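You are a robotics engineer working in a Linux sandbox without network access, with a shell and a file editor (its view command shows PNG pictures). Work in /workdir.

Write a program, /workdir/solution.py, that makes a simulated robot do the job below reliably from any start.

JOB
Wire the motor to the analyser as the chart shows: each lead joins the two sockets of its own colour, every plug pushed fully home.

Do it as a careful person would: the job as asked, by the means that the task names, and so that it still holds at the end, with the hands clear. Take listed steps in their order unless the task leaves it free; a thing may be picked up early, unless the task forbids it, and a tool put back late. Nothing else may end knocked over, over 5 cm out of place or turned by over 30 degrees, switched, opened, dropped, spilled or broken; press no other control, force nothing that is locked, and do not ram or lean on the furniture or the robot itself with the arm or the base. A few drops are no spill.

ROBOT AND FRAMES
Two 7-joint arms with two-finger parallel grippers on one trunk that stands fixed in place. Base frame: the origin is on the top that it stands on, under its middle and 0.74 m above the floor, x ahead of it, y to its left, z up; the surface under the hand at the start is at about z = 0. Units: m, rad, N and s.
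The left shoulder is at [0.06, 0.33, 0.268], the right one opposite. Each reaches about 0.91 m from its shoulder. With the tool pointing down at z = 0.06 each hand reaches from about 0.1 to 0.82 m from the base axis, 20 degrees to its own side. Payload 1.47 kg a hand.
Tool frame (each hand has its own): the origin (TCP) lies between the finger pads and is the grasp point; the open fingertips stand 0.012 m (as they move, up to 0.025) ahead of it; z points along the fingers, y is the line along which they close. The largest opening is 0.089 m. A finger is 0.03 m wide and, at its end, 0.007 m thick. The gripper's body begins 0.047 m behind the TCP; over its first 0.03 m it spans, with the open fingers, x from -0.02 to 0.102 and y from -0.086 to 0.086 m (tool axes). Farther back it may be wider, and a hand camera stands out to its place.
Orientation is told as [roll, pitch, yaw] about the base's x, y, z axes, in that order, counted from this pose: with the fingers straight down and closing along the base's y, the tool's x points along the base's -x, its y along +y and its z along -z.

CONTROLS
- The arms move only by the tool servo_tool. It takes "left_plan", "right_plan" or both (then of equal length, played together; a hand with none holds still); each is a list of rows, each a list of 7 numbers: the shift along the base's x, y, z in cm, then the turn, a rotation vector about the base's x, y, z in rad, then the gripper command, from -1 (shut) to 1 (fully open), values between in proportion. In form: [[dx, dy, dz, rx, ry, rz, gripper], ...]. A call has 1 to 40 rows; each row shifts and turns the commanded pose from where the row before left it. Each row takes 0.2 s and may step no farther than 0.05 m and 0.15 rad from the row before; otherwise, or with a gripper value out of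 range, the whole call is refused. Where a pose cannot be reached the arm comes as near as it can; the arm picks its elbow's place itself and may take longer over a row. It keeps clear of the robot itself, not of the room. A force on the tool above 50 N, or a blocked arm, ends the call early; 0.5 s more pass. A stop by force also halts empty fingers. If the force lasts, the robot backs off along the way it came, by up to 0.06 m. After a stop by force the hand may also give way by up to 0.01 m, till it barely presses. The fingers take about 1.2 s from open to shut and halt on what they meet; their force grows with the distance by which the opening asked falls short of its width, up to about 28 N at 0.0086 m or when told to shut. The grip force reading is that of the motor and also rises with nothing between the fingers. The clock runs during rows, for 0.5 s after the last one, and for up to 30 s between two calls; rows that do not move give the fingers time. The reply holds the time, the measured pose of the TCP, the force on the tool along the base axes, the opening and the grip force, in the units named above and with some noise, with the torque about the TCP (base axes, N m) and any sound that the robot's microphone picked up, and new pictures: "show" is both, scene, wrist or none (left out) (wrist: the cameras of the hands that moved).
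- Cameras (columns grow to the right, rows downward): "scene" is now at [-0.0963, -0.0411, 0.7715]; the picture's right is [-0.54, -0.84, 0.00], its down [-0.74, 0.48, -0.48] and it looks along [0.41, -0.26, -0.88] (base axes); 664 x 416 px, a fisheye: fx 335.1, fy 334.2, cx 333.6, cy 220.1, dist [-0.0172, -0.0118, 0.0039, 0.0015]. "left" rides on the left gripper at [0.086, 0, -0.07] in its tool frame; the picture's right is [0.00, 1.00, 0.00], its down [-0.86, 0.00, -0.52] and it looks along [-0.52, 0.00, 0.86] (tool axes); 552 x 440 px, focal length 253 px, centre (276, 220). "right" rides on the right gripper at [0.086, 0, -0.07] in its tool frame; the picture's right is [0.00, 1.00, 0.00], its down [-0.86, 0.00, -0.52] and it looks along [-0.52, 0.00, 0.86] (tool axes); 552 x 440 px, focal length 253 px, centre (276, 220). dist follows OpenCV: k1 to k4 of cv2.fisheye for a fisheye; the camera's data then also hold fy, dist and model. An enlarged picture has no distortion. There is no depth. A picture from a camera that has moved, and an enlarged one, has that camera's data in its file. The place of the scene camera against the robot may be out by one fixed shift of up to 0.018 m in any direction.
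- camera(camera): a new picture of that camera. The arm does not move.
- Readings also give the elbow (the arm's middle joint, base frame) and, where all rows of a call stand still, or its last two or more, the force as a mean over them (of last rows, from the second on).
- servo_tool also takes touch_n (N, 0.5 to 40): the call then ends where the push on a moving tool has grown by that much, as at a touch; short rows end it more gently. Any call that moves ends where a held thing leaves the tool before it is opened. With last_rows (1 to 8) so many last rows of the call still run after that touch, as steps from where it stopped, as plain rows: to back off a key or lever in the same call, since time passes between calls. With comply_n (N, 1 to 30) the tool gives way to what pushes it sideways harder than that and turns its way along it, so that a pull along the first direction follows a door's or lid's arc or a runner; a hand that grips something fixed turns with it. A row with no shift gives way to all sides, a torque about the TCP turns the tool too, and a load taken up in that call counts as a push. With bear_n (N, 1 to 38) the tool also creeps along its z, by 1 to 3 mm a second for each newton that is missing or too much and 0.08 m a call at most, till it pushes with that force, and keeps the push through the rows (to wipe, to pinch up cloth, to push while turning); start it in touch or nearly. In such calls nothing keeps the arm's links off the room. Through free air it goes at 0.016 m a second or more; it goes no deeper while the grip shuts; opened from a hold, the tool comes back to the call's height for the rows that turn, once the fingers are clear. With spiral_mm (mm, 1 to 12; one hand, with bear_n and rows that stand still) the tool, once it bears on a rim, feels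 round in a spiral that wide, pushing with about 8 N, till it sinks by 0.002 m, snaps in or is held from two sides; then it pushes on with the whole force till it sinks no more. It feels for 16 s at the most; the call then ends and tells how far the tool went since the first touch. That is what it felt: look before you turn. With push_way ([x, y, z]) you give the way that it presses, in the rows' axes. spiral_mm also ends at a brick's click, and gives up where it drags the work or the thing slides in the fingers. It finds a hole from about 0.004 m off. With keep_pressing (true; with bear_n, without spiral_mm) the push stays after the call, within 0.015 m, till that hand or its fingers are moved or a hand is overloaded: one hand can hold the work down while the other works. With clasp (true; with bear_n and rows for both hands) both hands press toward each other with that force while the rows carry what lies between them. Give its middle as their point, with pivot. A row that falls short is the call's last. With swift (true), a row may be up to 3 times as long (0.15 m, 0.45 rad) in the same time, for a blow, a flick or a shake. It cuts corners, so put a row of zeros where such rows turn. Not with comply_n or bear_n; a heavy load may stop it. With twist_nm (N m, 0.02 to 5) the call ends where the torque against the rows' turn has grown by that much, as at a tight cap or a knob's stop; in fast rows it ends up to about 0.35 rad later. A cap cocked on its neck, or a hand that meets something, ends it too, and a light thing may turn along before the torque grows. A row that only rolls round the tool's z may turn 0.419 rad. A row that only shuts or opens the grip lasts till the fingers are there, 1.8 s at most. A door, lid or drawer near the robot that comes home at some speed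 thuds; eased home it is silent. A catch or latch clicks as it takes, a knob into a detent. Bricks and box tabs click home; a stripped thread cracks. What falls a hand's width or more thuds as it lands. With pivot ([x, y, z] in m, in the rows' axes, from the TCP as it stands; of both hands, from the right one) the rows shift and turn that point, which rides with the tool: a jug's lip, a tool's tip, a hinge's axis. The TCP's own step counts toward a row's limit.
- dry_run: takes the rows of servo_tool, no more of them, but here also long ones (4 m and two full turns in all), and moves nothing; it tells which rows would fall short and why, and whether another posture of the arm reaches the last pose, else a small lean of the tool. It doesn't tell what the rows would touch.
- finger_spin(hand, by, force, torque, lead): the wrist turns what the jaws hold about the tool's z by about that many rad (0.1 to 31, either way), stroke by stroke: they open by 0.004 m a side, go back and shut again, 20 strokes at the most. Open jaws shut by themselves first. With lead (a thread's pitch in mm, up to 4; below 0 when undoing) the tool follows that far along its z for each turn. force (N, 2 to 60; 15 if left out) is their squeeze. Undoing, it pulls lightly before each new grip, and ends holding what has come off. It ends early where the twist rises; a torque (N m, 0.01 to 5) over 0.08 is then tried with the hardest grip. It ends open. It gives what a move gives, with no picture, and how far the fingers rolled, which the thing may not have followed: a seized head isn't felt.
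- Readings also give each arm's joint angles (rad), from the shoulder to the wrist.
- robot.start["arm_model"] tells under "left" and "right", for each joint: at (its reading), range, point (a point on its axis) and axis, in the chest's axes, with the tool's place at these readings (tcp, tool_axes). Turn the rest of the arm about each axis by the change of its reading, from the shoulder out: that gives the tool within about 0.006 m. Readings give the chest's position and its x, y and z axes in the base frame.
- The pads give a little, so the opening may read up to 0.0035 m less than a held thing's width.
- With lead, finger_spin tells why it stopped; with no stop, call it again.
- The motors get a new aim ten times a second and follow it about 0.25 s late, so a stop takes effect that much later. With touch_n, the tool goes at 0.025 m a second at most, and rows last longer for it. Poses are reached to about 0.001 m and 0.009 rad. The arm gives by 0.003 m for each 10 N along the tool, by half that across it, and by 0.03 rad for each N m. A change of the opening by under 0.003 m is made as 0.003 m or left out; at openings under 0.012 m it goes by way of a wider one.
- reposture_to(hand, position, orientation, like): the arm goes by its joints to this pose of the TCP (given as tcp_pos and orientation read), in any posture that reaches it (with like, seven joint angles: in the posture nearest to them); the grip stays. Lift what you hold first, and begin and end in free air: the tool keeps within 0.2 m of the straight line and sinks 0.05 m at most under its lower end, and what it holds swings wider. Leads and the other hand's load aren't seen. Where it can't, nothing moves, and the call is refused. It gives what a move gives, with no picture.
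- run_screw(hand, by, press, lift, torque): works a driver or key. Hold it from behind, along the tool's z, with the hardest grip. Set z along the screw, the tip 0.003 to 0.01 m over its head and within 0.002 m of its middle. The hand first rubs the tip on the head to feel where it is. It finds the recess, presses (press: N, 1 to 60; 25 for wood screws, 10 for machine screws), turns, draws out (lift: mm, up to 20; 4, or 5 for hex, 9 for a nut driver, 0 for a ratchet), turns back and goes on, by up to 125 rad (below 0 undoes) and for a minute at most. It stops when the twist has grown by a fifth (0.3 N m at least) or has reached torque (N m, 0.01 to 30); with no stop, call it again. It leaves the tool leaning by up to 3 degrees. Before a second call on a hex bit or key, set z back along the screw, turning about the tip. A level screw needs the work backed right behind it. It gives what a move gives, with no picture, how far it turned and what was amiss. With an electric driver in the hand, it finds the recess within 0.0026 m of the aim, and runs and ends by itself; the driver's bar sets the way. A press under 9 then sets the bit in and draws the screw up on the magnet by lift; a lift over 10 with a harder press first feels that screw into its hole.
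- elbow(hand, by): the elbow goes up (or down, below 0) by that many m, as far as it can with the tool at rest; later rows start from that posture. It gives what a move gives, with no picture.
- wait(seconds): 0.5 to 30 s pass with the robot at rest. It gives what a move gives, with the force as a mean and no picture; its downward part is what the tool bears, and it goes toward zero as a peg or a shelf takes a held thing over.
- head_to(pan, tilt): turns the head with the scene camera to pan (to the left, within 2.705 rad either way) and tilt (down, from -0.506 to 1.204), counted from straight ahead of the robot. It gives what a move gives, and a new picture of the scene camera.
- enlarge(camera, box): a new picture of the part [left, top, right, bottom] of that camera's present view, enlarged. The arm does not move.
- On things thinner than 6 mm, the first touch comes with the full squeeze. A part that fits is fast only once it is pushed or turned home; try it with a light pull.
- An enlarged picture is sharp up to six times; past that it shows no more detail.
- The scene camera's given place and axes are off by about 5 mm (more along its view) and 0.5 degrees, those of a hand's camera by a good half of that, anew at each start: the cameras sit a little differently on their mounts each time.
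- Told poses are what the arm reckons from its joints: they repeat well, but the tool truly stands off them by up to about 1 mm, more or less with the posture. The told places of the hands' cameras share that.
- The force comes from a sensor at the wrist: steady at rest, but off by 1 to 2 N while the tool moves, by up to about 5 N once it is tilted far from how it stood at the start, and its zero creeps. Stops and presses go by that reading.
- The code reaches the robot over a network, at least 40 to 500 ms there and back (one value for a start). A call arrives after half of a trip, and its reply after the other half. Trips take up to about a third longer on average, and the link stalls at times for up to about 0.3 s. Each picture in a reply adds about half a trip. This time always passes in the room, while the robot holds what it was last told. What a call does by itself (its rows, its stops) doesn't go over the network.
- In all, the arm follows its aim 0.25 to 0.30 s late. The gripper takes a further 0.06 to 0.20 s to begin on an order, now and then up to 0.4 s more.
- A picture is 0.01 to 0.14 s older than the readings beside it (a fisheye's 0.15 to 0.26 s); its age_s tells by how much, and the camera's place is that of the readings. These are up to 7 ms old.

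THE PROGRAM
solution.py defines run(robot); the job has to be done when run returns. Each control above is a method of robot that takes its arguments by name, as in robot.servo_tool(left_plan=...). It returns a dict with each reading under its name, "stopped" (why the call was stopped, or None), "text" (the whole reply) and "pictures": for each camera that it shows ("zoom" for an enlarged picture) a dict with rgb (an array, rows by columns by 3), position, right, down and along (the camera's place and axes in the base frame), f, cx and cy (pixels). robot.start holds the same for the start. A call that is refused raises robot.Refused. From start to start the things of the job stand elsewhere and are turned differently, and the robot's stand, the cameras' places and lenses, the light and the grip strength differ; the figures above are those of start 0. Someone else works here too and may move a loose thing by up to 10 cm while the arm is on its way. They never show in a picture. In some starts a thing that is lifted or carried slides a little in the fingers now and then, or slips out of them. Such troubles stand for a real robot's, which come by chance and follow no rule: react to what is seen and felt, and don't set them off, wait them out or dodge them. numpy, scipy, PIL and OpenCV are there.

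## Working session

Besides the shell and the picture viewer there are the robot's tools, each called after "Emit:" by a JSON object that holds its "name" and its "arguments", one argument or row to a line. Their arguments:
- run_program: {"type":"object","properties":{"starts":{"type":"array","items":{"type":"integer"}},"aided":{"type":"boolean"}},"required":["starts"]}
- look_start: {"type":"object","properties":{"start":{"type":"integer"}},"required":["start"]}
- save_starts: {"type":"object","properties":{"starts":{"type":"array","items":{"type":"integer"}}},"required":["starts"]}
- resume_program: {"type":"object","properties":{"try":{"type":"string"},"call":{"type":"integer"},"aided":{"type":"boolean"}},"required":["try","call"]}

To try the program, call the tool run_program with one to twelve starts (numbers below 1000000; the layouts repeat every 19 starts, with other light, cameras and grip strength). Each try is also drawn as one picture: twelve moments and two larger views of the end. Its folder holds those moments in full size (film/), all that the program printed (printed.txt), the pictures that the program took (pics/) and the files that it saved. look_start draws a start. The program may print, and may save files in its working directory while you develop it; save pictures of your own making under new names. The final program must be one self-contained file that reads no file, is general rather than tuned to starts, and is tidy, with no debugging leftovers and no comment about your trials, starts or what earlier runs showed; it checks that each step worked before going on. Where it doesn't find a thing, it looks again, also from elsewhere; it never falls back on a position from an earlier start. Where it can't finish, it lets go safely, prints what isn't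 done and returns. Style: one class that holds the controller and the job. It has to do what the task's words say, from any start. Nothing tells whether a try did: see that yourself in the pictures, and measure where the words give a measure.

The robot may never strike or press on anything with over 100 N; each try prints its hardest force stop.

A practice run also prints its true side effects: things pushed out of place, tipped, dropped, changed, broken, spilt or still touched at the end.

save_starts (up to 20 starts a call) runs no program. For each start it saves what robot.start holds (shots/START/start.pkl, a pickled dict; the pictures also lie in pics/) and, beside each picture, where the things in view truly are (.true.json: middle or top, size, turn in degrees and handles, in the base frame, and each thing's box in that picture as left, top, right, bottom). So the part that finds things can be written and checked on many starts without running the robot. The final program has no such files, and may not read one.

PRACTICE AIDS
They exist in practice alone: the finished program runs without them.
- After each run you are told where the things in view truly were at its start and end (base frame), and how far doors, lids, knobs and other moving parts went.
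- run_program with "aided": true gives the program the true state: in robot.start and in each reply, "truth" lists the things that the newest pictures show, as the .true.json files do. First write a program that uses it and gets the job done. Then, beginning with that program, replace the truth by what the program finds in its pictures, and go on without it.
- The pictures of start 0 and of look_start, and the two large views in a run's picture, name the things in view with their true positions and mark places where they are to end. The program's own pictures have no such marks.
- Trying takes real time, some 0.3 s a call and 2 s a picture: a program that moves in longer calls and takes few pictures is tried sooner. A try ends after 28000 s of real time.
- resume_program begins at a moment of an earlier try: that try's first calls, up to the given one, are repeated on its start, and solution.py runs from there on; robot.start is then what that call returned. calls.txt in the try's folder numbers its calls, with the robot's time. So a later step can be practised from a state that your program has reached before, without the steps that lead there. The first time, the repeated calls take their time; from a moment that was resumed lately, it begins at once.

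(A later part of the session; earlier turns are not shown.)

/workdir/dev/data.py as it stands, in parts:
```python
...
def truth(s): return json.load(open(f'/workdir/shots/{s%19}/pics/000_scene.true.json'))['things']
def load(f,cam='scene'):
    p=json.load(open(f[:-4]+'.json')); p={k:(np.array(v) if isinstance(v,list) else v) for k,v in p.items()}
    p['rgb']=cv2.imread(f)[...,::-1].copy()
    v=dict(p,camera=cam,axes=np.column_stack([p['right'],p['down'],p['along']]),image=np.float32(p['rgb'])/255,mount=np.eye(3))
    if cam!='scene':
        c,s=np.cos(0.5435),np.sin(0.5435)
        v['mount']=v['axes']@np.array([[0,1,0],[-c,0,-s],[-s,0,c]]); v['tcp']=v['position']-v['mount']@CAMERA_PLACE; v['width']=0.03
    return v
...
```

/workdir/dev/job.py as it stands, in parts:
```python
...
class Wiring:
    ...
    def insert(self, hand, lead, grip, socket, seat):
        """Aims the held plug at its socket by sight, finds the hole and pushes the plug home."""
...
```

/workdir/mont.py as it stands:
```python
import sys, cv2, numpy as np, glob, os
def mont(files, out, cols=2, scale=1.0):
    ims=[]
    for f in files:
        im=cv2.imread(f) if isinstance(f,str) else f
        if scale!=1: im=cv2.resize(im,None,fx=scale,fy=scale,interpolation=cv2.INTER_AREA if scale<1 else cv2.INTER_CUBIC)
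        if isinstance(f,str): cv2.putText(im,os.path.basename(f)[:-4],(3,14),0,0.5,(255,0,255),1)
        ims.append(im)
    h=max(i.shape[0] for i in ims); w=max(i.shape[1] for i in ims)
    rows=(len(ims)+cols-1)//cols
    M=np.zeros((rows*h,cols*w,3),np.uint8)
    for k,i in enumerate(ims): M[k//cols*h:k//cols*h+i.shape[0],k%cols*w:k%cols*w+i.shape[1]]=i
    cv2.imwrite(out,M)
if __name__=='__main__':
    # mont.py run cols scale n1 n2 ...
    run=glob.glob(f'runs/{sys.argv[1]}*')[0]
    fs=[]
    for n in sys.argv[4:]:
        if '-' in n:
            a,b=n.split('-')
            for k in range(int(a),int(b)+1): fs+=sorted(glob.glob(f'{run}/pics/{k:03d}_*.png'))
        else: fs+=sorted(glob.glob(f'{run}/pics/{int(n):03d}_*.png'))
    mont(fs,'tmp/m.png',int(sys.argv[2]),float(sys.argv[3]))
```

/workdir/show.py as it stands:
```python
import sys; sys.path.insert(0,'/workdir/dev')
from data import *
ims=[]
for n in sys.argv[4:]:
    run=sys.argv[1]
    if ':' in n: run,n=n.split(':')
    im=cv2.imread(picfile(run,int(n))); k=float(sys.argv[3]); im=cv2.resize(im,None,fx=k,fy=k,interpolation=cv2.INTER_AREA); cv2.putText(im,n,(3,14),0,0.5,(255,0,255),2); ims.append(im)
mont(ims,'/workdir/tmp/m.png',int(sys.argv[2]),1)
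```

View /workdir/start0/pics/000_scene.png

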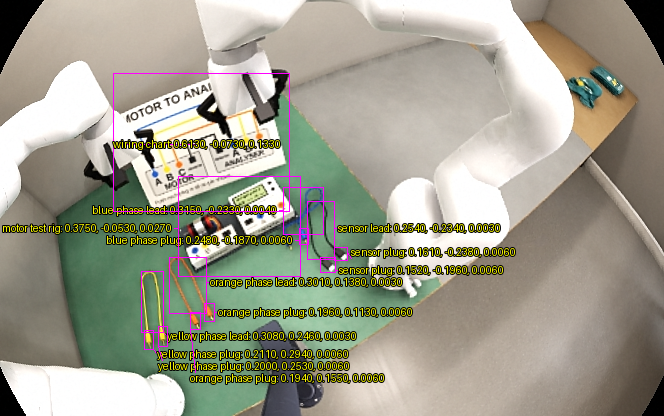

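```bash
cd /workdir; cat tmp/t8.py; cat runs/016_start13/printed.txt | cut -c1-200 | head -150
```

```text
import sys; sys.path.insert(0,'dev')
from data import *
w=S('016',18); parts=rig_parts(); rig=(np.array([0.390,-0.040,0]),w.rig[1]); print(np.degrees(heading(rig[1][:,0])))
def raw(v,e):
    m=v['mount']; return dict(v,position=v['position']-m@e[:3],axes=turned(m@e[3:]).T@v['axes'])
for h,cal,ns in (('left',(6,8),(137,139,203,205,233,235)),('right',(11,13),(37,67,69,97,99,178,180))):
    ns=[n for n in ns if os.path.exists(rundir('016')+'/v%04d.pkl'%n)]
    e=w.mount_error[h]; vs=[corrected(V('016',n),e) for n in cal]+[V('016',n) for n in ns]
    for fs in (1e-6,0.02):
        def arr(x):
            p,R=nudged(rig,np.r_[x[:2],0,0,0,x[2]]); out=[]
            for v,sl in zip(vs,x[10:].reshape(-1,6)):
                c=corrected(v,x[3:9]); c['f']=v['f']*(1+x[9]); c['fy']=c['f']; t=v['tcp']; D=turned(sl[3:])
                c['position']=t+sl[:3]+D@(c['position']-t); c['axes']=D@c['axes']; out.append((c,parts,(p,R)))
            return out
        x,sh=fit(arr,[.003,.003,.01]+[.004]*3+[.008]*3+[fs]+([0.0007]*3+[0.002]*3)*len(vs),(0.004,0.003,0.002,0.0015,0.0012,0.001))
        print(h,'rig',x[:3],'mount',e+x[3:9],'f',round(x[9],4),np.round(sh,2)); print((x[10:].reshape(-1,6)[:,:3]*1000).round(1).tolist())
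#9 t16 cal left [ 0.0025 -0.0016 -0.0002  0.0027  0.0005  0.0003] [ 0.3904 -0.0411  0.    ]
#14 t26 cal right [ 0.0045  0.0006 -0.0086  0.0038 -0.0055 -0.0003] [ 0.392  -0.0397  0.    ]
#18 t31 == black
#21 t31 stock {'black': 2, 'blue': 2, 'orange': 2, 'yellow': 2} 1.8s
#21 t31 plan ('black', 'analyser') [0.1556 -0.2929 0.0093] h-144 t11.1 r76 | err [-3.5  2.4  5.7] true yaw210 tilt0 ('right', 35, 11, None) 0.1s
#23 t39 spot [0.1580 -0.2937 0.0046] h-151 t-0.5 r-1 [0.35 0.24] | err [-0.1  0.4 -1.5] true yaw210 tilt0
#23 t39 plan ('black', 'analyser') [0.1580 -0.2937 0.0046] h-151 t-0.5 r-1 | err [-0.1  0.4 -1.5] true yaw210 tilt0 ('right', 35, 12, None) 0.1s
#25 t42 spot [0.1582 -0.2932 0.0054] h-151 t-0.4 r1 [0.27 0.6 ] | err [ 0.1  1.  -0.7] true yaw210 tilt0
#28 t47 track [0.1584 -0.2926 0.0075] h-150 t-3.8 r1 [0.04] | err [0.3 1.6 0.7] true yaw210 tilt0
#30 t51 track [0.1581 -0.2925 0.0078] h-150 t-4.3 r1 [0.24] | err [-0.1  1.6  0.9] true yaw210 tilt0
#32 t52 track [0.1585 -0.2923 0.0084] h-150 t-5.6 r1 [0.1] | err [0.3 1.8 1.1] true yaw210 tilt0
#33 t54 gripped w0.0168 [-20.9 0.0 28.3] b36.0 [ 0.1845 -0.277   0.0264]
#35 t70 carried w0.0173 [ 0.  -0.3 -0.4]
#37 t74 FAIL the black plug is not seen in the fingers ['wire:1237', 'insert:61', 'insert:1148', 'look_in_hand:54', 'look_in_hand:1110']
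the black plug is not seen in the fingers
#41 t79 == black
#45 t82 stock {'black': 1, 'blue': 2, 'orange': 2, 'yellow': 2} 1.6s
#45 t82 plan ('black', 'analyser') [0.2071 -0.2729 0.0067] h-158 t0.9 r6 | err [-1.3 -0.3  0.9] true yaw201 tilt0 ('right', 43, 11, None) 0.5s
#47 t89 spot [0.2090 -0.2732 0.0053] h-158 t-0.0 r7 [0.58 0.71] | err [ 0.6 -0.6 -0.7] true yaw201 tilt0
#47 t89 FAIL no room for the fingers at the black plug ['wire:1226']
no room for the fingers at the black plug
#49 t91 == blue
#53 t94 stock {'black': 1, 'blue': 2, 'orange': 2, 'yellow': 2} 1.6s
#53 t94 plan ('blue', 'analyser') [0.1455 -0.1906 0.0073] h-148 t28.0 r-1 | err [-2.1  2.1  6. ] true yaw202 tilt0 ('right', 35, 11, None) 0.1s
#55 t98 spot [0.1471 -0.1919 0.0048] h-158 t4.6 r-2 [0.75 0.4 ] | err [ 1.3 -0.1 -0.4] true yaw202 tilt0
#55 t98 plan ('blue', 'analyser') [0.1471 -0.1919 0.0048] h-158 t4.6 r-2 | err [ 1.3 -0.1 -0.4] true yaw202 tilt0 ('right', 35, 12, None) 0.1s
#57 t100 spot [0.1471 -0.1919 0.0050] h-158 t1.9 r-1 [0.75 0.41] | err [ 1.3 -0.1 -0.6] true yaw202 tilt0
#60 t104 track [0.1468 -0.1910 0.0072] h-158 t-1.4 r2 [0.75] | err [1.1 0.8 1. ] true yaw202 tilt0
#62 t108 track [0.1468 -0.1906 0.0076] h-158 t-2.1 r2 [0.75] | err [1.  1.2 1.3] true yaw202 tilt0
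#63 t110 gripped w0.0127 [-20.2 0.0 28.7] b36.1 [ 0.1744 -0.1805  0.0268]
#65 t123 carried w0.0127 [-0.1 -0.5  0. ]
#67 t126 held [-20.1 1.4 28.7] b35.5 | err [ 1.  -1.2  1. ] true yaw-10 tilt87 rig [-1.9 -1.1 -0.4] 0.63
#69 t128 held [-20.1 1.7 28.6] b35.1 | err [ 0.4 -0.6  0.4] true yaw-10 tilt88 rig [-1.7 -1.1  0. ] 0.68
#71 t132   push {'touch_n': 9} [ 0.3818 -0.1106  0.0877] [ 0.6 -0.7  0.6] True
   #72 stop: stopped in row 10 (right hand): it sank and bears again, or is held from two sides; the commanded pose is now 
#72 t138   push {'bear_n': 12, 'spiral_mm': 4, 'push_way': [0, 0, -1]} [ 0.3847 -0.1097  0.0797] [ 0.5 -0.8  1. ] True
#73 t142   push {'touch_n': 25} [ 0.3853 -0.1098  0.077 ] [ 1.4 -1.1  0.3] True
#74 t148   push {'touch_n': 34} [ 0.3853 -0.1101  0.0744] [ 1.4 -1.8  2.3] True
#76 t150 IN ('blue', 'analyser') | err [ 0.9  0.4 -6. ] true yaw-8 tilt90
#78 t153 == blue
#82 t156 stock {'black': 1, 'blue': 1, 'orange': 2, 'yellow': 2} 1.7s
#82 t156 plan ('blue', 'motor') [0.1614 -0.2275 0.0072] h-159 t-1.7 r-0 | err [-0.2 -0.  -1.1] true yaw221 tilt13 ('right', 35, 10, None) 0.1s
#84 t164 spot [0.1635 -0.2285 0.0046] h-152 t14.3 r2 [0.57 0.42] | err [ 1.1  0.1 -1. ] true yaw221 tilt13
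#84 t164 plan ('blue', 'motor') [0.1635 -0.2285 0.0046] h-152 t14.3 r2 | err [ 1.1  0.1 -1. ] true yaw221 tilt13 ('right', 35, 11, None) 0.2s
#87 t167 spot [0.1633 -0.2282 0.0060] h-152 t15.8 r1 [0.68 0.43] | err [0.8 0.4 0.8] true yaw221 tilt13
#90 t170 track [0.1628 -0.2274 0.0066] h-151 t12.0 r1 [0.66] | err [0.4 1.3 0.7] true yaw221 tilt13
#92 t174 track [0.1623 -0.2274 0.0065] h-151 t12.4 r1 [0.53] | err [-0.1  1.3  0.7] true yaw221 tilt13
#93 t176 gripped w0.0127 [-16.1 0.0 30.2] b34.6 [ 0.1849 -0.2144  0.0288]
#95 t194 carried w0.0127 [ 0.3 -0.6 -0.2]
#97 t197 held [-16.3 2.1 29.4] b35.5 | err [ 1.3 -1.1  0.8] true yaw52 tilt89 rig [ 1.5 -1.4  0.7] 0.73
#99 t199 held [-16.4 2.0 28.7] b36.2 | err [ 0.9 -0.4  0.5] true yaw52 tilt89 rig [ 3.  -1.1  1.3] 0.61
#101 t204   push {'touch_n': 9} [0.3603 0.0829 0.0872] [-0.1 -0.7  0.6] True
   #102 stop: stopped in row 10 (right hand): it sank and bears again, or is held from two sides; the commanded pose is now 
#102 t211   push {'bear_n': 12, 'spiral_mm': 4, 'push_way': [0, 0, -1]} [0.3546 0.0832 0.0789] [ 1.1 -0.5  1.3] True
#103 t216   push {'touch_n': 25} [0.3556 0.0833 0.078 ] [ 2.2 -0.9  0.3] True
#104 t221   push {'touch_n': 34} [0.3567 0.0835 0.0759] [ 0.3 -9.3 28.8] False
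#106 t223 IN ('blue', 'motor') | err [ 0.4  1.  -5. ] true yaw53 tilt89
#108 t226 == orange
#112 t229 stock {'black': 1, 'blue': 0, 'orange': 2, 'yellow': 2} 1.4s
#112 t229 plan ('orange', 'motor') [0.2231 0.1274 0.0061] h-175 t22.5 r-3 | err [-2.7  1.2  3.9] true yaw189 tilt0 ('left', 35, 11, None) 0.1s
#114 t236 spot [0.2244 0.1248 0.0094] h-171 t3.4 r-1 [0.74 0.65] | err [-0.7 -0.7  4. ] true yaw189 tilt0
#114 t236 plan ('orange', 'motor') [0.2244 0.1248 0.0094] h-171 t3.4 r-1 | err [-0.7 -0.7  4. ] true yaw189 tilt0 ('left', 90, 8, '[0.2800 0.2300 0.0065] h-158 t-0.0 r-0') 6.2s
#116 t245 spot [0.2234 0.1252 0.0088] h-171 t-1.0 r1 [0.74 0.69] | err [-1.7 -0.3  2.6] true yaw189 tilt0
#119 t249 track [0.2239 0.1249 0.0065] h-171 t2.7 r1 [0.75] | err [-1.2 -0.6  1. ] true yaw189 tilt0
#121 t252 track [0.2243 0.1252 0.0065] h-171 t1.5 r1 [0.63] | err [-0.8 -0.3  0.7] true yaw189 tilt0
#122 t254 gripped w0.0127 [-20.8 0.0 13.1] b91.3 [0.2367 0.1272 0.0276]
#124 t265 carried w0.0127 [0.1 0.5 0.4]
#128 t273 track [0.2696 0.2398 0.0072] h168 t-1.5 r1 [0.37] | err [-1.7 -0.3 -0. ] true yaw168 tilt0
#130 t279 track [0.2692 0.2392 0.0068] h167 t2.0 r3 [0.63] | err [-1.  -1.2  0.2] true yaw167 tilt4
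#132 t281 track [0.2693 0.2396 0.0069] h166 t3.2 r3 [0.63] | err [-1.  -0.8  0.5] true yaw167 tilt4
#133 t283 gripped w0.0127 [-19.1 0.0 29.3] b34.1 [0.2967 0.2328 0.0276]
#135 t303 carried w0.0127 [0.  0.2 0.5]
#137 t306 held [-19.1 1.6 28.6] b34.5 | err [ 0.4 -1.6  1.5] true yaw6 tilt89 rig [-2.2 -3.6  0.5] 0.61
#139 t308 held [-19.3 1.3 28.5] b35.3 | err [ 0.3 -1.6  1.5] true yaw5 tilt89 rig [-2.1 -3.7  0.6] 0.64
#141 t314   push {'touch_n': 9} [0.3671 0.0211 0.0792] [0.7 0.9 1.7] True
   #142 ['heard: snap']
#142 t320   push {'touch_n': 25} [0.3672 0.0208 0.0739] [0.  0.7 1.2] True
#144 t321 IN ('orange', 'motor') | err [ 0.5  1.5 -1. ] true yaw5 tilt89
#146 t324 == orange
#150 t326 stock {'black': 2, 'blue': 0, 'orange': 1, 'yellow': 2} 1.3s
#150 t326 plan ('orange', 'analyser') [0.2398 0.1469 0.0062] h99 t17.9 r0 | err [0.3 0.5 0.2] true yaw-11 tilt20 ('right', 43, 11, None) 2.9s
#152 t335 spot [0.2402 0.1464 0.0091] h99 t17.8 r6 [0.74 0.68] | err [ 0.7 -0.   3.2] true yaw-11 tilt20
#155 t339 track [0.2411 0.1462 0.0064] h101 t18.3 r4 [0.69] | err [1.9 0.8 0.5] true yaw10 tilt19
#157 t343 track [0.2432 0.1506 0.0066] h117 t11.5 r4 [0.53] | err [1.6 0.8 0.6] true yaw108 tilt9
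#159 t345 track [0.2475 0.1597 0.0067] h119 t13.1 r3 [0.35] | err [1.3 1.2 1. ] true yaw120 tilt13
#159 t345 FAIL no room for the fingers at the orange plug ['wire:1230', 'settle:50', 'settle:1082']
no room for the fingers at the orange plug
#162 t349 == orange
#166 t352 stock {'black': 2, 'blue': 0, 'orange': 1, 'yellow': 2} 1.3s
#166 t352 plan ('orange', 'analyser') [0.2515 0.1588 0.0063] h102 t15.9 r1 | err [-93.5 130.4 -46. ] true yaw5 tilt90 ('right', 43, 11, None) 3.1s
#168 t360 spot [0.2519 0.1582 0.0082] h102 t16.4 r3 [0.75 0.71] | err [0.8 0.9 2. ] true yaw83 tilt18
#171 t364 track [0.2529 0.1588 0.0065] h102 t17.2 r4 [0.71] | err [1.9 1.5 0.5] true yaw83 tilt18
#173 t367 track [0.2532 0.1586 0.0065] h101 t17.5 r4 [0.55] | err [2.  1.2 1.5] true yaw87 tilt14
#174 t369 gripped w0.0127 [-16.3 0.0 27.7] b42.5 [0.2574 0.1375 0.0304]
#176 t390 carried w0.0127 [ 0.4 -0.2 -0.2]
#178 t393 held [-16.4 1.4 26.5] b43.0 | err [ 1.7 -1.3  0.3] true yaw-72 tilt87 rig [-2.   1.2 -0.6] 0.57
#180 t395 held [-16.6 1.3 26.2] b43.8 | err [ 0.9 -1.7  0.6] true yaw-72 tilt88 rig [-1.4  1.6  0.1] 0.6
#182 t398   push {'touch_n': 9} [ 0.3827 -0.1727  0.0847] [ 0.4 -1.   0.9] True
   #183 stop: stopped in row 10 (right hand): it sank and bears again, or is held from two sides; the commanded pose is now 
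#183 t406   push {'bear_n': 12, 'spiral_mm': 4, 'push_way': [0, 0, -1]} [ 0.3857 -0.1766  0.0762] [ 0.7 -0.5  2.8] True
#184 t409   push {'touch_n': 25} [ 0.3861 -0.1766  0.0759] [-0.7 -0.9  6.3] True
#185 t415   push {'touch_n': 34} [ 0.3863 -0.1763  0.0757] [-1.4 -1.5  9.5] True
#185 t415 FAIL the orange plug does not go home ['wire:1237', 'insert:61', 'insert:1165']
the orange plug does not go home
#189 t420 == yellow
#193 t422 stock {'black': 1, 'blue': 0, 'orange': 1, 'yellow': 2} 1.4s
#193 t422 plan ('yellow', 'motor') [0.2013 0.2358 0.0070] h-157 t-0.9 r-2 | err [0.5 1.7 0.8] true yaw204 tilt0 ('left', 35, 11, None) 0.1s
#195 t429 spot [0.2009 0.2327 0.0096] h-156 t-2.4 r-2 [0.75 0.7 ] | err [ 0.1 -1.2  3.2] true yaw204 tilt0
#198 t432 track [0.2001 0.2331 0.0076] h-156 t-2.0 r0 [0.71] | err [-0.7 -0.8  1.3] true yaw204 tilt0
#200 t436 track [0.2000 0.2326 0.0076] h-156 t-1.8 r2 [0.73] | err [-0.9 -1.4  1.3] true yaw204 tilt0
#201 t438 gripped w0.0127 [-20.0 0.0 30.3] b34.5 [0.2279 0.2458 0.0266]
#203 t452 carried w0.0127 [0.4 0.3 0.7]
#205 t455 held [-19.9 1.4 28.6] b34.0 | err [ 0.6 -0.7  0.7] true yaw6 tilt88 rig [-1.7 -3.   0.8] 0.56
#207 t457 held [-20.0 1.6 28.3] b34.3 | err [ 1.  -1.   1.1] true yaw6 tilt89 rig [-2.3 -3.5  0.8] 0.59
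#209 t463   push {'touch_n': 9} [0.3642 0.0512 0.0789] [ 0.7 -0.4  1.4] True
   #210 ['heard: snap']
#210 t469   push {'touch_n': 25} [0.3643 0.0504 0.0735] [1.9 0.7 1.8] True
#212 t470 IN ('yellow', 'motor') | err [-0.1  1.3  0. ] true yaw5 tilt89
#214 t473 == yellow
#218 t475 stock {'black': 2, 'blue': 0, 'orange': 1, 'yellow': 1} 1.4s
#218 t475 plan ('yellow', 'analyser') [0.1912 0.2491 0.0063] h128 t15.6 r2 | err [0.2 0.5 2. ] true yaw46 tilt1 ('left', 35, 8, None) 0.1s
#220 t480 spot [0.1893 0.2472 0.0075] h136 t1.5 r2 [0.76 0.65] | err [-0.6 -0.8  0.8] true yaw46 tilt1
#220 t480 plan ('yellow', 'analyser') [0.1893 0.2472 0.0075] h136 t1.5 r2 | err [-0.6 -0.8  0.8] true yaw46 tilt1 ('left', 35, 7, None) 0.1s
#223 t489 spot [0.1895 0.2472 0.0080] h136 t0.2 r2 [0.73 0.66] | err [-0.3 -0.8  1. ] true yaw46 tilt1
#226 t493 track [0.1901 0.2479 0.0070] h135 t-0.6 r1 [0.69] | err [ 0.2 -0.1 -0.1] true yaw46 tilt1
#228 t496 track [0.1901 0.2480 0.0071] h135 t-0.7 r2 [0.63] | err [ 0.2 -0.1 -0.1] true yaw46 tilt1
#229 t498 gripped w0.0127 [-20.3 0.0 29.7] b35.2 [0.212  0.2275 0.027 ]
#231 t519 carried w0.0127 [-0.1  0.7  1.1]
#233 t522 held [-20.3 1.1 29.5] b35.5 | err [ 0.2 -1.1  1.5] true yaw-84 tilt89 rig [-3.  -1.2 -0.6] 0.58
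#235 t524 held [-20.4 0.7 29.2] b35.2 | err [-0.1 -0.4  1.3] true yaw-85 tilt88 rig [-2.7 -1.1 -0. ] 0.64
#237 t528   push {'touch_n': 9} [ 0.3841 -0.1359  0.0885] [0.7 0.5 1.6] True
   #238 stop: stopped in row 10 (left hand): it sank and bears again, or is held from two sides; the commanded pose is now t
#238 t540   push {'bear_n': 12, 'spiral_mm': 4, 'push_way': [0, 0, -1]} [ 0.3882 -0.1366  0.0792] [0.3 1.1 2.2] True
#239 t545   push {'touch_n': 25} [ 0.3883 -0.1368  0.0789] [-0.3  1.9  3.3] True
#240 t550   push {'touch_n': 34} [ 0.3895 -0.1368  0.0742] [-4.2 10.8 26. ] False
#242 t553 IN ('yellow', 'analyser') | err [ 0.5  0.6 -6. ] true yaw-85 tilt89
#244 t557 end [('blue', 'analyser'), ('blue', 'motor'), ('orange', 'motor'), ('yellow', 'motor'), ('yellow', 'analyser')]
```

```bash
cd /workdir; sed -n 1,20p runs/016_start13/calls.txt | cut -c1-160; python3 - <<'E'
import sys; sys.path.insert(0,'dev')
from data import *
for f in sorted(glob.glob('runs/016_start13/v*.pkl')):
    v=pickle.load(open(f,'rb')); print(v['n'],v['camera'],round(float(v['f'])),end=' | ')
E
```

```text
1 1.5 s reposture_to
2 3.3 s reposture_to
3 4.5 s head_to
4 4.8 s camera
5 8.5 s reposture_to
6 8.7 s enlarge
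7 13.3 s reposture_to
8 13.4 s enlarge
9 16.4 s reposture_to
10 19.4 s reposture_to
11 19.5 s enlarge
12 23.9 s reposture_to
13 24.1 s enlarge
14 26.5 s reposture_to
15 27.9 s camera
16 28.2 s enlarge
17 28.4 s enlarge
18 30.6 s wait
19 30.7 s enlarge
20 31.0 s enlarge
0 right 253 | 4 scene 335 | 6 left 351 | 8 left 318 | 11 right 350 | 13 right 317 | 15 scene 335 | 16 scene 982 | 17 scene 983 | 19 scene 982 | 20 scene 983 | 21 scene 335 | 23 right 823 | 25 right 855 | 28 right 850 | 30 right 677 | 32 right 667 | 35 scene 335 | 37 right 628 | 38 scene 335 | 43 scene 973 | 44 scene 985 | 45 scene 335 | 47 right 835 | 48 scene 335 | 51 scene 973 | 52 scene 985 | 53 scene 335 | 55 right 792 | 57 right 850 | 60 right 842 | 62 right 664 | 65 scene 335 | 67 right 634 | 69 right 617 | 76 right 611 | 80 scene 973 | 81 scene 985 | 82 scene 335 | 84 right 850 | 87 right 829 | 90 right 829 | 92 right 646 | 95 scene 335 | 97 right 624 | 99 right 601 | 106 right 585 | 110 scene 973 | 111 scene 985 | 112 scene 335 | 114 left 815 | 116 left 722 | 119 left 772 | 121 left 617 | 124 scene 335 | 128 left 682 | 130 left 678 | 132 left 674 | 135 scene 335 | 137 left 646 | 139 left 617 | 144 left 604 | 148 scene 973 | 149 scene 985 | 150 scene 335 | 152 right 805 | 155 right 823 | 157 right 640 | 159 right 640 | 160 scene 335 | 164 scene 973 | 165 scene 985 | 166 scene 335 | 168 right 811 | 171 right 829 | 173 right 635 | 176 scene 335 | 178 right 596 | 180 right 586 | 186 scene 335 | 191 scene 973 | 192 scene 985 | 193 scene 335 | 195 left 855 | 198 left 836 | 200 left 674 | 203 scene 335 | 205 left 642 | 207 left 628 | 212 left 606 | 216 scene 973 | 217 scene 985 | 218 scene 335 | 220 left 829 | 223 left 850 | 226 left 842 | 228 left 674 | 231 scene 335 | 233 left 646 | 235 left 624 | 242 left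 622 | 
```

```bash
cd /workdir; sed -i 's/(137,139,203,205,233,235)/(137,139,205,207,233,235)/' tmp/t8.py; time python3 tmp/t8.py; python3 - <<'E'
import sys; sys.path.insert(0,'dev')
from data import *
for t in truth(13): print(t)
E
```

```text
6.84819857772392
left rig [ 0.0003 -0.0013 -0.006 ] mount [ 0.0032 -0.0031  0.0005  0.0003 -0.0023 -0.0049] f 0.0 [0.76 0.54 0.58 0.6  0.54 0.56 0.54 0.6 ]
[[0.0, 0.0, 0.2], [-0.1, -0.1, -0.1], [-0.1, 0.6, 0.0], [-0.1, 0.7, -0.1], [-0.4, 0.1, -0.2], [-0.3, 0.2, -0.1], [0.7, -0.7, 0.3], [0.3, -0.7, -0.1]]
left rig [ 0.0005 -0.0013 -0.0058] mount [ 0.0036 -0.0031 -0.0002  0.0003 -0.0021 -0.005 ] f 0.0042 [0.76 0.54 0.58 0.6  0.54 0.56 0.54 0.61]
[[0.1, 0.0, 0.4], [0.1, -0.1, 0.1], [-0.1, 0.6, 0.0], [-0.1, 0.7, -0.2], [-0.5, 0.0, -0.2], [-0.3, 0.2, -0.2], [0.6, -0.7, 0.2], [0.2, -0.7, -0.2]]
right rig [ 0.0021 -0.0002 -0.0084] mount [ 0.0055 -0.0014 -0.008  -0.005  -0.0108  0.0028] f 0.0 [0.77 0.56 0.68 0.66 0.69 0.66 0.52 0.57 0.59]
[[-0.1, -0.1, -0.2], [0.1, 0.4, -0.4], [0.8, -0.2, 0.2], [0.2, -0.1, 0.3], [0.1, -0.0, 0.0], [-0.4, 0.3, -0.4], [-0.1, 0.2, -0.5], [-0.1, -0.3, 0.6], [-0.5, -0.2, 0.4]]
right rig [ 0.0026 -0.0004 -0.007 ] mount [ 0.007  -0.0011 -0.0108 -0.0033 -0.0087  0.0026] f 0.0146 [0.77 0.54 0.7  0.67 0.7  0.66 0.53 0.58 0.6 ]
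[[0.1, -0.1, 0.7], [0.5, 0.2, 0.1], [0.5, -0.4, -0.0], [-0.0, 0.1, 0.1], [-0.1, 0.1, -0.2], [-0.5, 0.3, -0.5], [-0.2, 0.2, -0.6], [-0.1, -0.1, 0.5], [-0.3, -0.2, 0.4]]
{'name': 'blue phase lead', 'centre': [0.265, -0.204, 0.005], 'corners': [[0.193, -0.219, 0.006], [0.333, -0.229, 0.007], [0.333, -0.199, 0.003], [0.177, -0.18, 0.006]], 'top_z': 0.008, 'box': [384, 161, 406, 220]}
{'name': 'blue phase plug', 'centre': [0.156, -0.189, 0.006], 'size': [0.013, 0.013, 0.048], 'yaw': 112.0, 'tilt': 90, 'foot_top_z': [0.0, 0.013], 'box': [390, 220, 401, 236]}
{'name': 'blue phase plug', 'centre': [0.171, -0.228, 0.006], 'size': [0.013, 0.013, 0.048], 'yaw': 112.0, 'tilt': 90, 'foot_top_z': [0.0, 0.013], 'box': [404, 213, 416, 229]}
{'name': 'yellow phase lead', 'centre': [0.298, 0.301, 0.003], 'corners': [[0.214, 0.286, 0.006], [0.231, 0.247, 0.006], [0.367, 0.319, 0.002], [0.356, 0.345, 0.002]], 'top_z': 0.006, 'box': [185, 173, 218, 224]}
{'name': 'yellow phase plug', 'centre': [0.193, 0.276, 0.006], 'size': [0.013, 0.013, 0.048], 'yaw': 114.0, 'tilt': 90, 'foot_top_z': [0.0, 0.013], 'box': [202, 224, 210, 241]}
{'name': 'yellow phase plug', 'centre': [0.21, 0.238, 0.006], 'size': [0.013, 0.013, 0.048], 'yaw': 114.0, 'tilt': 90, 'foot_top_z': [0.0, 0.013], 'box': [216, 217, 224, 233]}
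{'name': 'orange phase lead', 'centre': [0.336, 0.165, 0.003], 'corners': [[0.251, 0.172, 0.006], [0.258, 0.131, 0.006], [0.408, 0.165, 0.002], [0.403, 0.193, 0.002]], 'top_z': 0.006, 'box': [235, 153, 262, 207]}
{'name': 'orange phase plug', 'centre': [0.228, 0.169, 0.006], 'size': [0.013, 0.013, 0.048], 'yaw': 99.0, 'tilt': 90, 'foot_top_z': [0.0, 0.013], 'box': [243, 207, 250, 224]}
{'name': 'orange phase plug', 'centre': [0.235, 0.127, 0.006], 'size': [0.013, 0.013, 0.048], 'yaw': 99.0, 'tilt': 90, 'foot_top_z': [0.0, 0.013], 'box': [260, 202, 267, 220]}
{'name': 'sensor lead', 'centre': [0.269, -0.254, 0.003], 'corners': [[0.186, -0.278, 0.006], [0.207, -0.314, 0.006], [0.339, -0.229, 0.002], [0.321, -0.206, 0.002]], 'top_z': 0.006, 'box': [389, 162, 439, 213]}
{'name': 'sensor plug', 'centre': [0.169, -0.288, 0.006], 'size': [0.017, 0.012, 0.043], 'yaw': 120.0, 'tilt': 90, 'foot_top_z': [0.0, 0.012], 'box': [427, 213, 440, 227]}
{'name': 'sensor plug', 'centre': [0.189, -0.324, 0.006], 'size': [0.017, 0.012, 0.043], 'yaw': 120.0, 'tilt': 90, 'foot_top_z': [0.0, 0.012], 'box': [438, 203, 451, 219]}
{'name': 'motor test rig', 'centre': [0.39, -0.04, 0.027], 'size': [0.31, 0.144, 0.053], 'yaw': -83.0, 'tilt': 0, 'foot_top_z': [0.0, 0.053], 'box': [263, 117, 388, 188]}
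{'name': 'wiring chart', 'centre': [0.641, -0.013, 0.133], 'size': [0.42, 0.193, 0.265], 'yaw': -96.0, 'tilt': 0, 'foot_top_z': [0.0, 0.265], 'box': [223, 8, 391, 114]}
real	0m7.284s
user	0m8.381s
sys	0m0.134s
```

```bash
cd /workdir; python3 show.py 016 3 1 6 8 11 13 69 139
```

```text
(no output)
```

View /workdir/tmp/m.png

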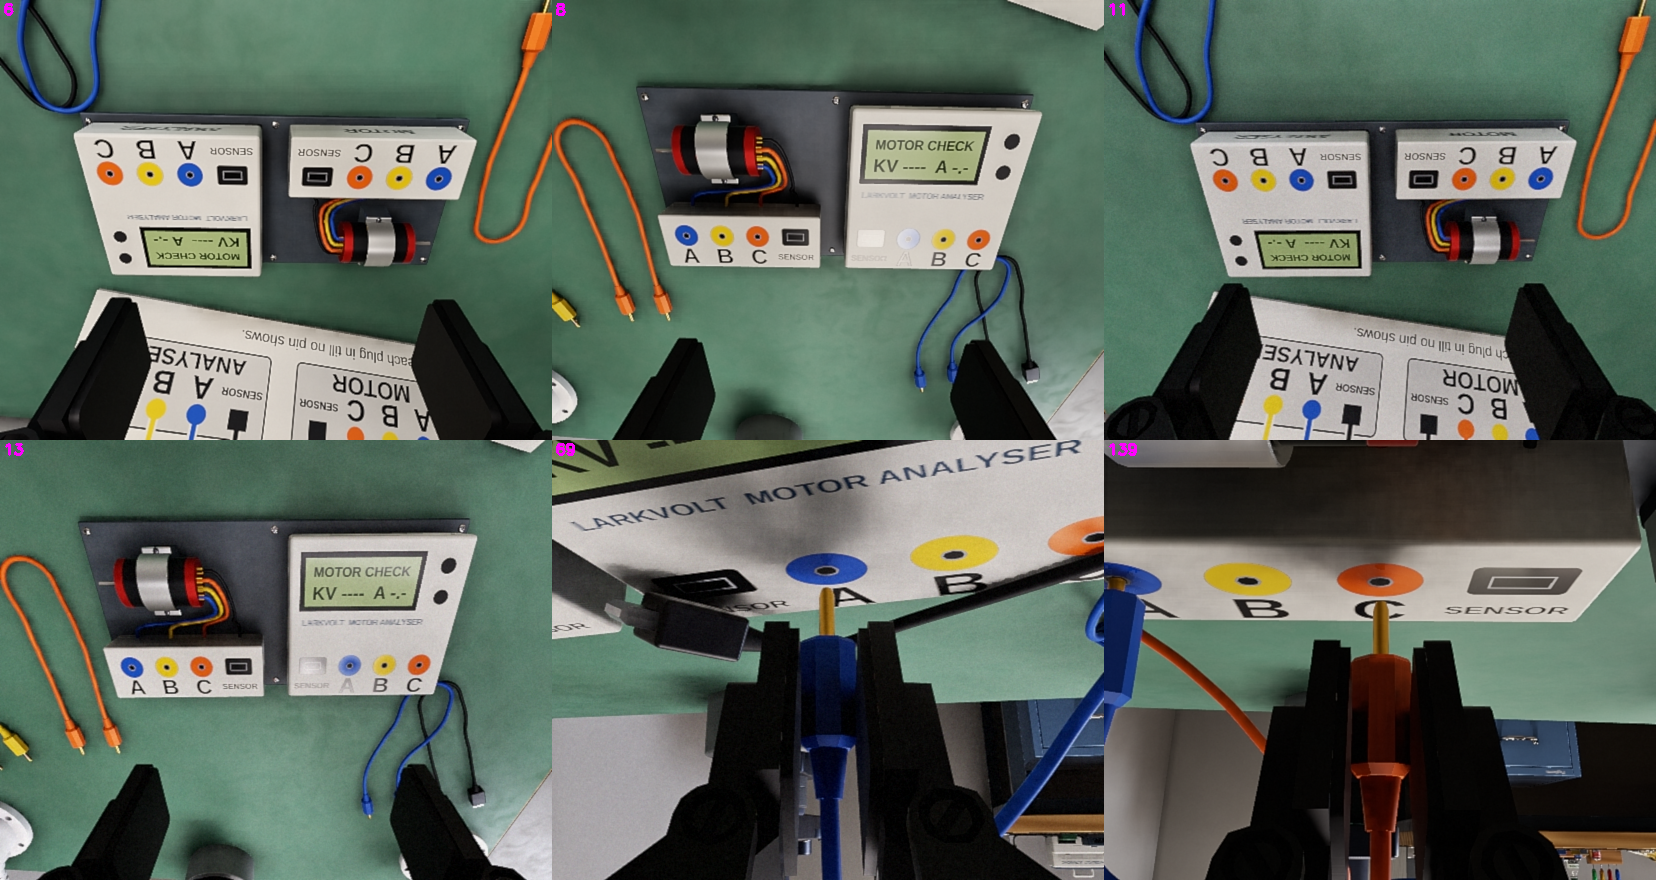

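```bash
cd /workdir; cut -c1-420 runs/017_start13/printed.txt | head -40; echo; cut -c1-420 runs/018_start13/printed.txt | head -30
```

```text
0 [0.3847, -0.1095, 0.0796] [0.037, -0.625, 2.946] [0.0, -0.8, 0.3] [0.02, 0.01, 0.0] 0.0127 [] [([0.363, -0.107, 0.061], 3, -99.0)]
0 [0.3848, -0.1095, 0.0796] [0.036, -0.627, 2.946] [-0.4, -1.2, 3.1] [0.03, 0.08, 0.0] 0.0127 [] [([0.363, -0.107, 0.061], 3, -99.0)]
1 [0.385, -0.1095, 0.0795] [0.038, -0.632, 2.946] [-1.7, -2.5, 8.8] [0.01, 0.22, 0.02] 0.0127 [] [([0.363, -0.107, 0.061], 3, -99.0)]
2 [0.3852, -0.1094, 0.0793] [0.04, -0.637, 2.946] [-3.0, -3.8, 14.7] [-0.04, 0.41, 0.06] 0.0127 [] [([0.363, -0.107, 0.061], 4, -99.0)]
3 [0.3852, -0.1095, 0.0793] [0.042, -0.639, 2.946] [-3.7, -4.5, 17.4] [-0.02, 0.48, 0.05] 0.0127 [] [([0.363, -0.107, 0.06], 4, -99.0)]
4 [0.3854, -0.1094, 0.0791] [0.042, -0.641, 2.948] [-4.1, -4.9, 20.1] [-0.03, 0.55, 0.08] 0.0127 [] [([0.364, -0.107, 0.06], 4, -99.0)]
5 [0.3857, -0.1095, 0.0782] [0.042, -0.641, 2.946] [-3.4, -5.6, 23.6] [-0.05, 0.59, 0.1] 0.0127 [] [([0.364, -0.107, 0.06], 5, -99.0)]
6 [0.386, -0.1094, 0.0772] [0.042, -0.641, 2.948] [-3.8, -5.9, 24.8] [-0.05, 0.59, 0.11] 0.0127 [] [([0.364, -0.107, 0.06], 5, -99.0)]
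up [0.3855, -0.1096, 0.0775] [0.036, -0.627, 2.946] [0.4, -2.0, 3.8] [0.03, 0.04, 0.0] 0.0127 [] [([0.364, -0.107, 0.06], 4, -99.0)]
open [0.3852, -0.1098, 0.0778] [0.037, -0.625, 2.946] [0.4, -0.5, 0.1] [0.04, 0.04, -0.04] 0.0196 [] [([0.362, -0.108, 0.06], 0, -96.0)]
shut [0.3852, -0.1099, 0.0778] [0.037, -0.625, 2.946] [0.1, -1.2, 0.2] [0.02, 0.03, -0.01] 0.0132 [] [([0.362, -0.107, 0.061], 3, -95.0)]
0 [0.3853, -0.1099, 0.0777] [0.037, -0.628, 2.946] [0.2, -2.4, 7.8] [0.02, 0.2, 0.01] 0.0132 [] [([0.362, -0.107, 0.06], 3, -95.0)]
1 [0.3856, -0.1097, 0.0772] [0.038, -0.63, 2.948] [-0.3, -2.6, 9.9] [-0.01, 0.25, 0.04] 0.0132 [] [([0.363, -0.107, 0.06], 3, -95.0)]
2 [0.3857, -0.1097, 0.0767] [0.038, -0.633, 2.948] [-1.4, -3.3, 13.4] [-0.01, 0.36, 0.04] 0.0132 [] [([0.363, -0.107, 0.06], 3, -95.0)]
3 [0.3859, -0.1097, 0.0761] [0.038, -0.636, 2.948] [-1.9, -3.8, 16.2] [0.0, 0.45, 0.06] 0.0132 [] [([0.363, -0.107, 0.059], 3, -95.0)]
4 [0.3861, -0.1097, 0.0756] [0.039, -0.637, 2.95] [-2.6, -4.3, 18.9] [-0.01, 0.5, 0.08] 0.0132 [] [([0.363, -0.107, 0.059], 3, -96.0)]
5 [0.3859, -0.1099, 0.0746] [0.04, -0.639, 2.95] [-3.1, -4.8, 21.3] [-0.01, 0.53, 0.09] 0.0127 [] [([0.363, -0.107, 0.059], 3, -97.0)]
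6 [0.3861, -0.1098, 0.0741] [0.036, -0.637, 2.953] [-3.5, -5.3, 23.1] [0.05, 0.5, 0.13] 0.0127 [] [([0.363, -0.107, 0.059], 3, -98.0)]
7 [0.3861, -0.1098, 0.074] [0.036, -0.637, 2.953] [-3.4, -6.3, 27.8] [0.03, 0.56, 0.12] 0.0127 [] [([0.363, -0.107, 0.059], 3, -98.0)]
8 [0.3861, -0.1098, 0.074] [0.037, -0.639, 2.953] [-4.8, -7.8, 33.8] [0.04, 0.59, 0.12] 0.0127 [] [([0.363, -0.107, 0.059], 3, -98.0)]

[0.3669 0.021  0.074 ] [0.0, -0.614, -3.038] [([0.347, 0.019, 0.055], 1)]
0 0 out 0.073 [([0.347, 0.019, 0.072], 1)] SNAP 8.5 [(np.float64(3.5), 0.0, 2.9, 13.3), (np.float64(3.0), -0.4, 3.4, 15.0), (np.float64(-0.6), 0.4, 1.7, 9.6)] [([0.347, 0.019, 0.054], 1)]
0 2 out 0.072 [([0.348, 0.019, 0.072], 1)] jam 8.3 [(np.float64(3.6), -3.4, 4.6, 18.8), (np.float64(3.4), -4.1, 5.6, 21.3), (np.float64(3.2), -3.6, 6.1, 23.6)] [([0.348, 0.019, 0.059], 3)]
     retry [([0.347, 0.019, 0.059], 1)] False [([0.347, 0.019, 0.056], 1)]
0 -2 out 0.074 [([0.346, 0.019, 0.074], 2)] SNAP 7.4 [(np.float64(1.4), -2.1, 3.0, 15.5), (np.float64(1.2), -2.2, 3.3, 16.0), (np.float64(-1.2), -2.0, 2.5, 12.8)] [([0.347, 0.019, 0.055], 2)]
0 4 out 0.073 [([0.349, 0.019, 0.073], 3)] jam 8.2 [(np.float64(3.8), -3.7, 4.4, 19.7), (np.float64(3.6), -4.4, 5.3, 21.9), (np.float64(3.4), -4.7, 6.0, 24.1)] [([0.349, 0.019, 0.06], 4)]
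     retry [([0.347, 0.019, 0.06], 1)] False [([0.347, 0.019, 0.057], 1)]
0 -4 out 0.07 [([0.343, 0.018, 0.077], 9)] jam 8.5 [(np.float64(2.7), -2.0, 3.6, 20.7), (np.float64(1.7), -1.9, 4.9, 20.9), (np.float64(0.8), -2.0, 3.4, 20.5)] [([0.343, 0.017, 0.067], 10)]
     retry [([0.305, 0.006, 0.046], 90)] False [([0.305, 0.006, 0.046], 91)]
1.5 0 out 0.046 [([0.305, 0.006, 0.046], 91)] jam 6.9 [(np.float64(-3.5), 1.3, 0.8, 5.5), (np.float64(-3.8), 1.0, 1.3, 7.6), (np.float64(-4.1), 1.0, 1.4, 7.4)] [([0.305, 0.006, 0.046], 91)]
     retry [([0.305, 0.006, 0.046], 91)] False [([0.305, 0.006, 0.046], 91)]
-1.5 0 out 0.046 [([0.305, 0.006, 0.046], 91)] jam 6.5 [(np.float64(-3.4), 1.2, 0.7, 5.8), (np.float64(-3.7), 1.1, 1.2, 7.8), (np.float64(-4.4), 1.6, 1.2, 9.2)] [([0.305, 0.006, 0.046], 91)]
     retry [([0.305, 0.006, 0.046], 91)] False [([0.305, 0.006, 0.046], 91)]
3 0 out 0.046 [([0.305, 0.006, 0.046], 91)] jam 7.1 [(np.float64(-2.7), 1.0, 0.8, 5.7), (np.float64(-3.0), 0.9, 1.0, 7.4), (np.float64(-3.7), 0.9, 1.4, 9.2)] [([0.305, 0.006, 0.046], 91)]
     retry [([0.305, 0.006, 0.046], 91)] False [([0.305, 0.006, 0.046], 91)]
```

```bash
cd /workdir; python3 show.py 016 3 1 28 30 37 60 62 121
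```

```text
(no output)
```

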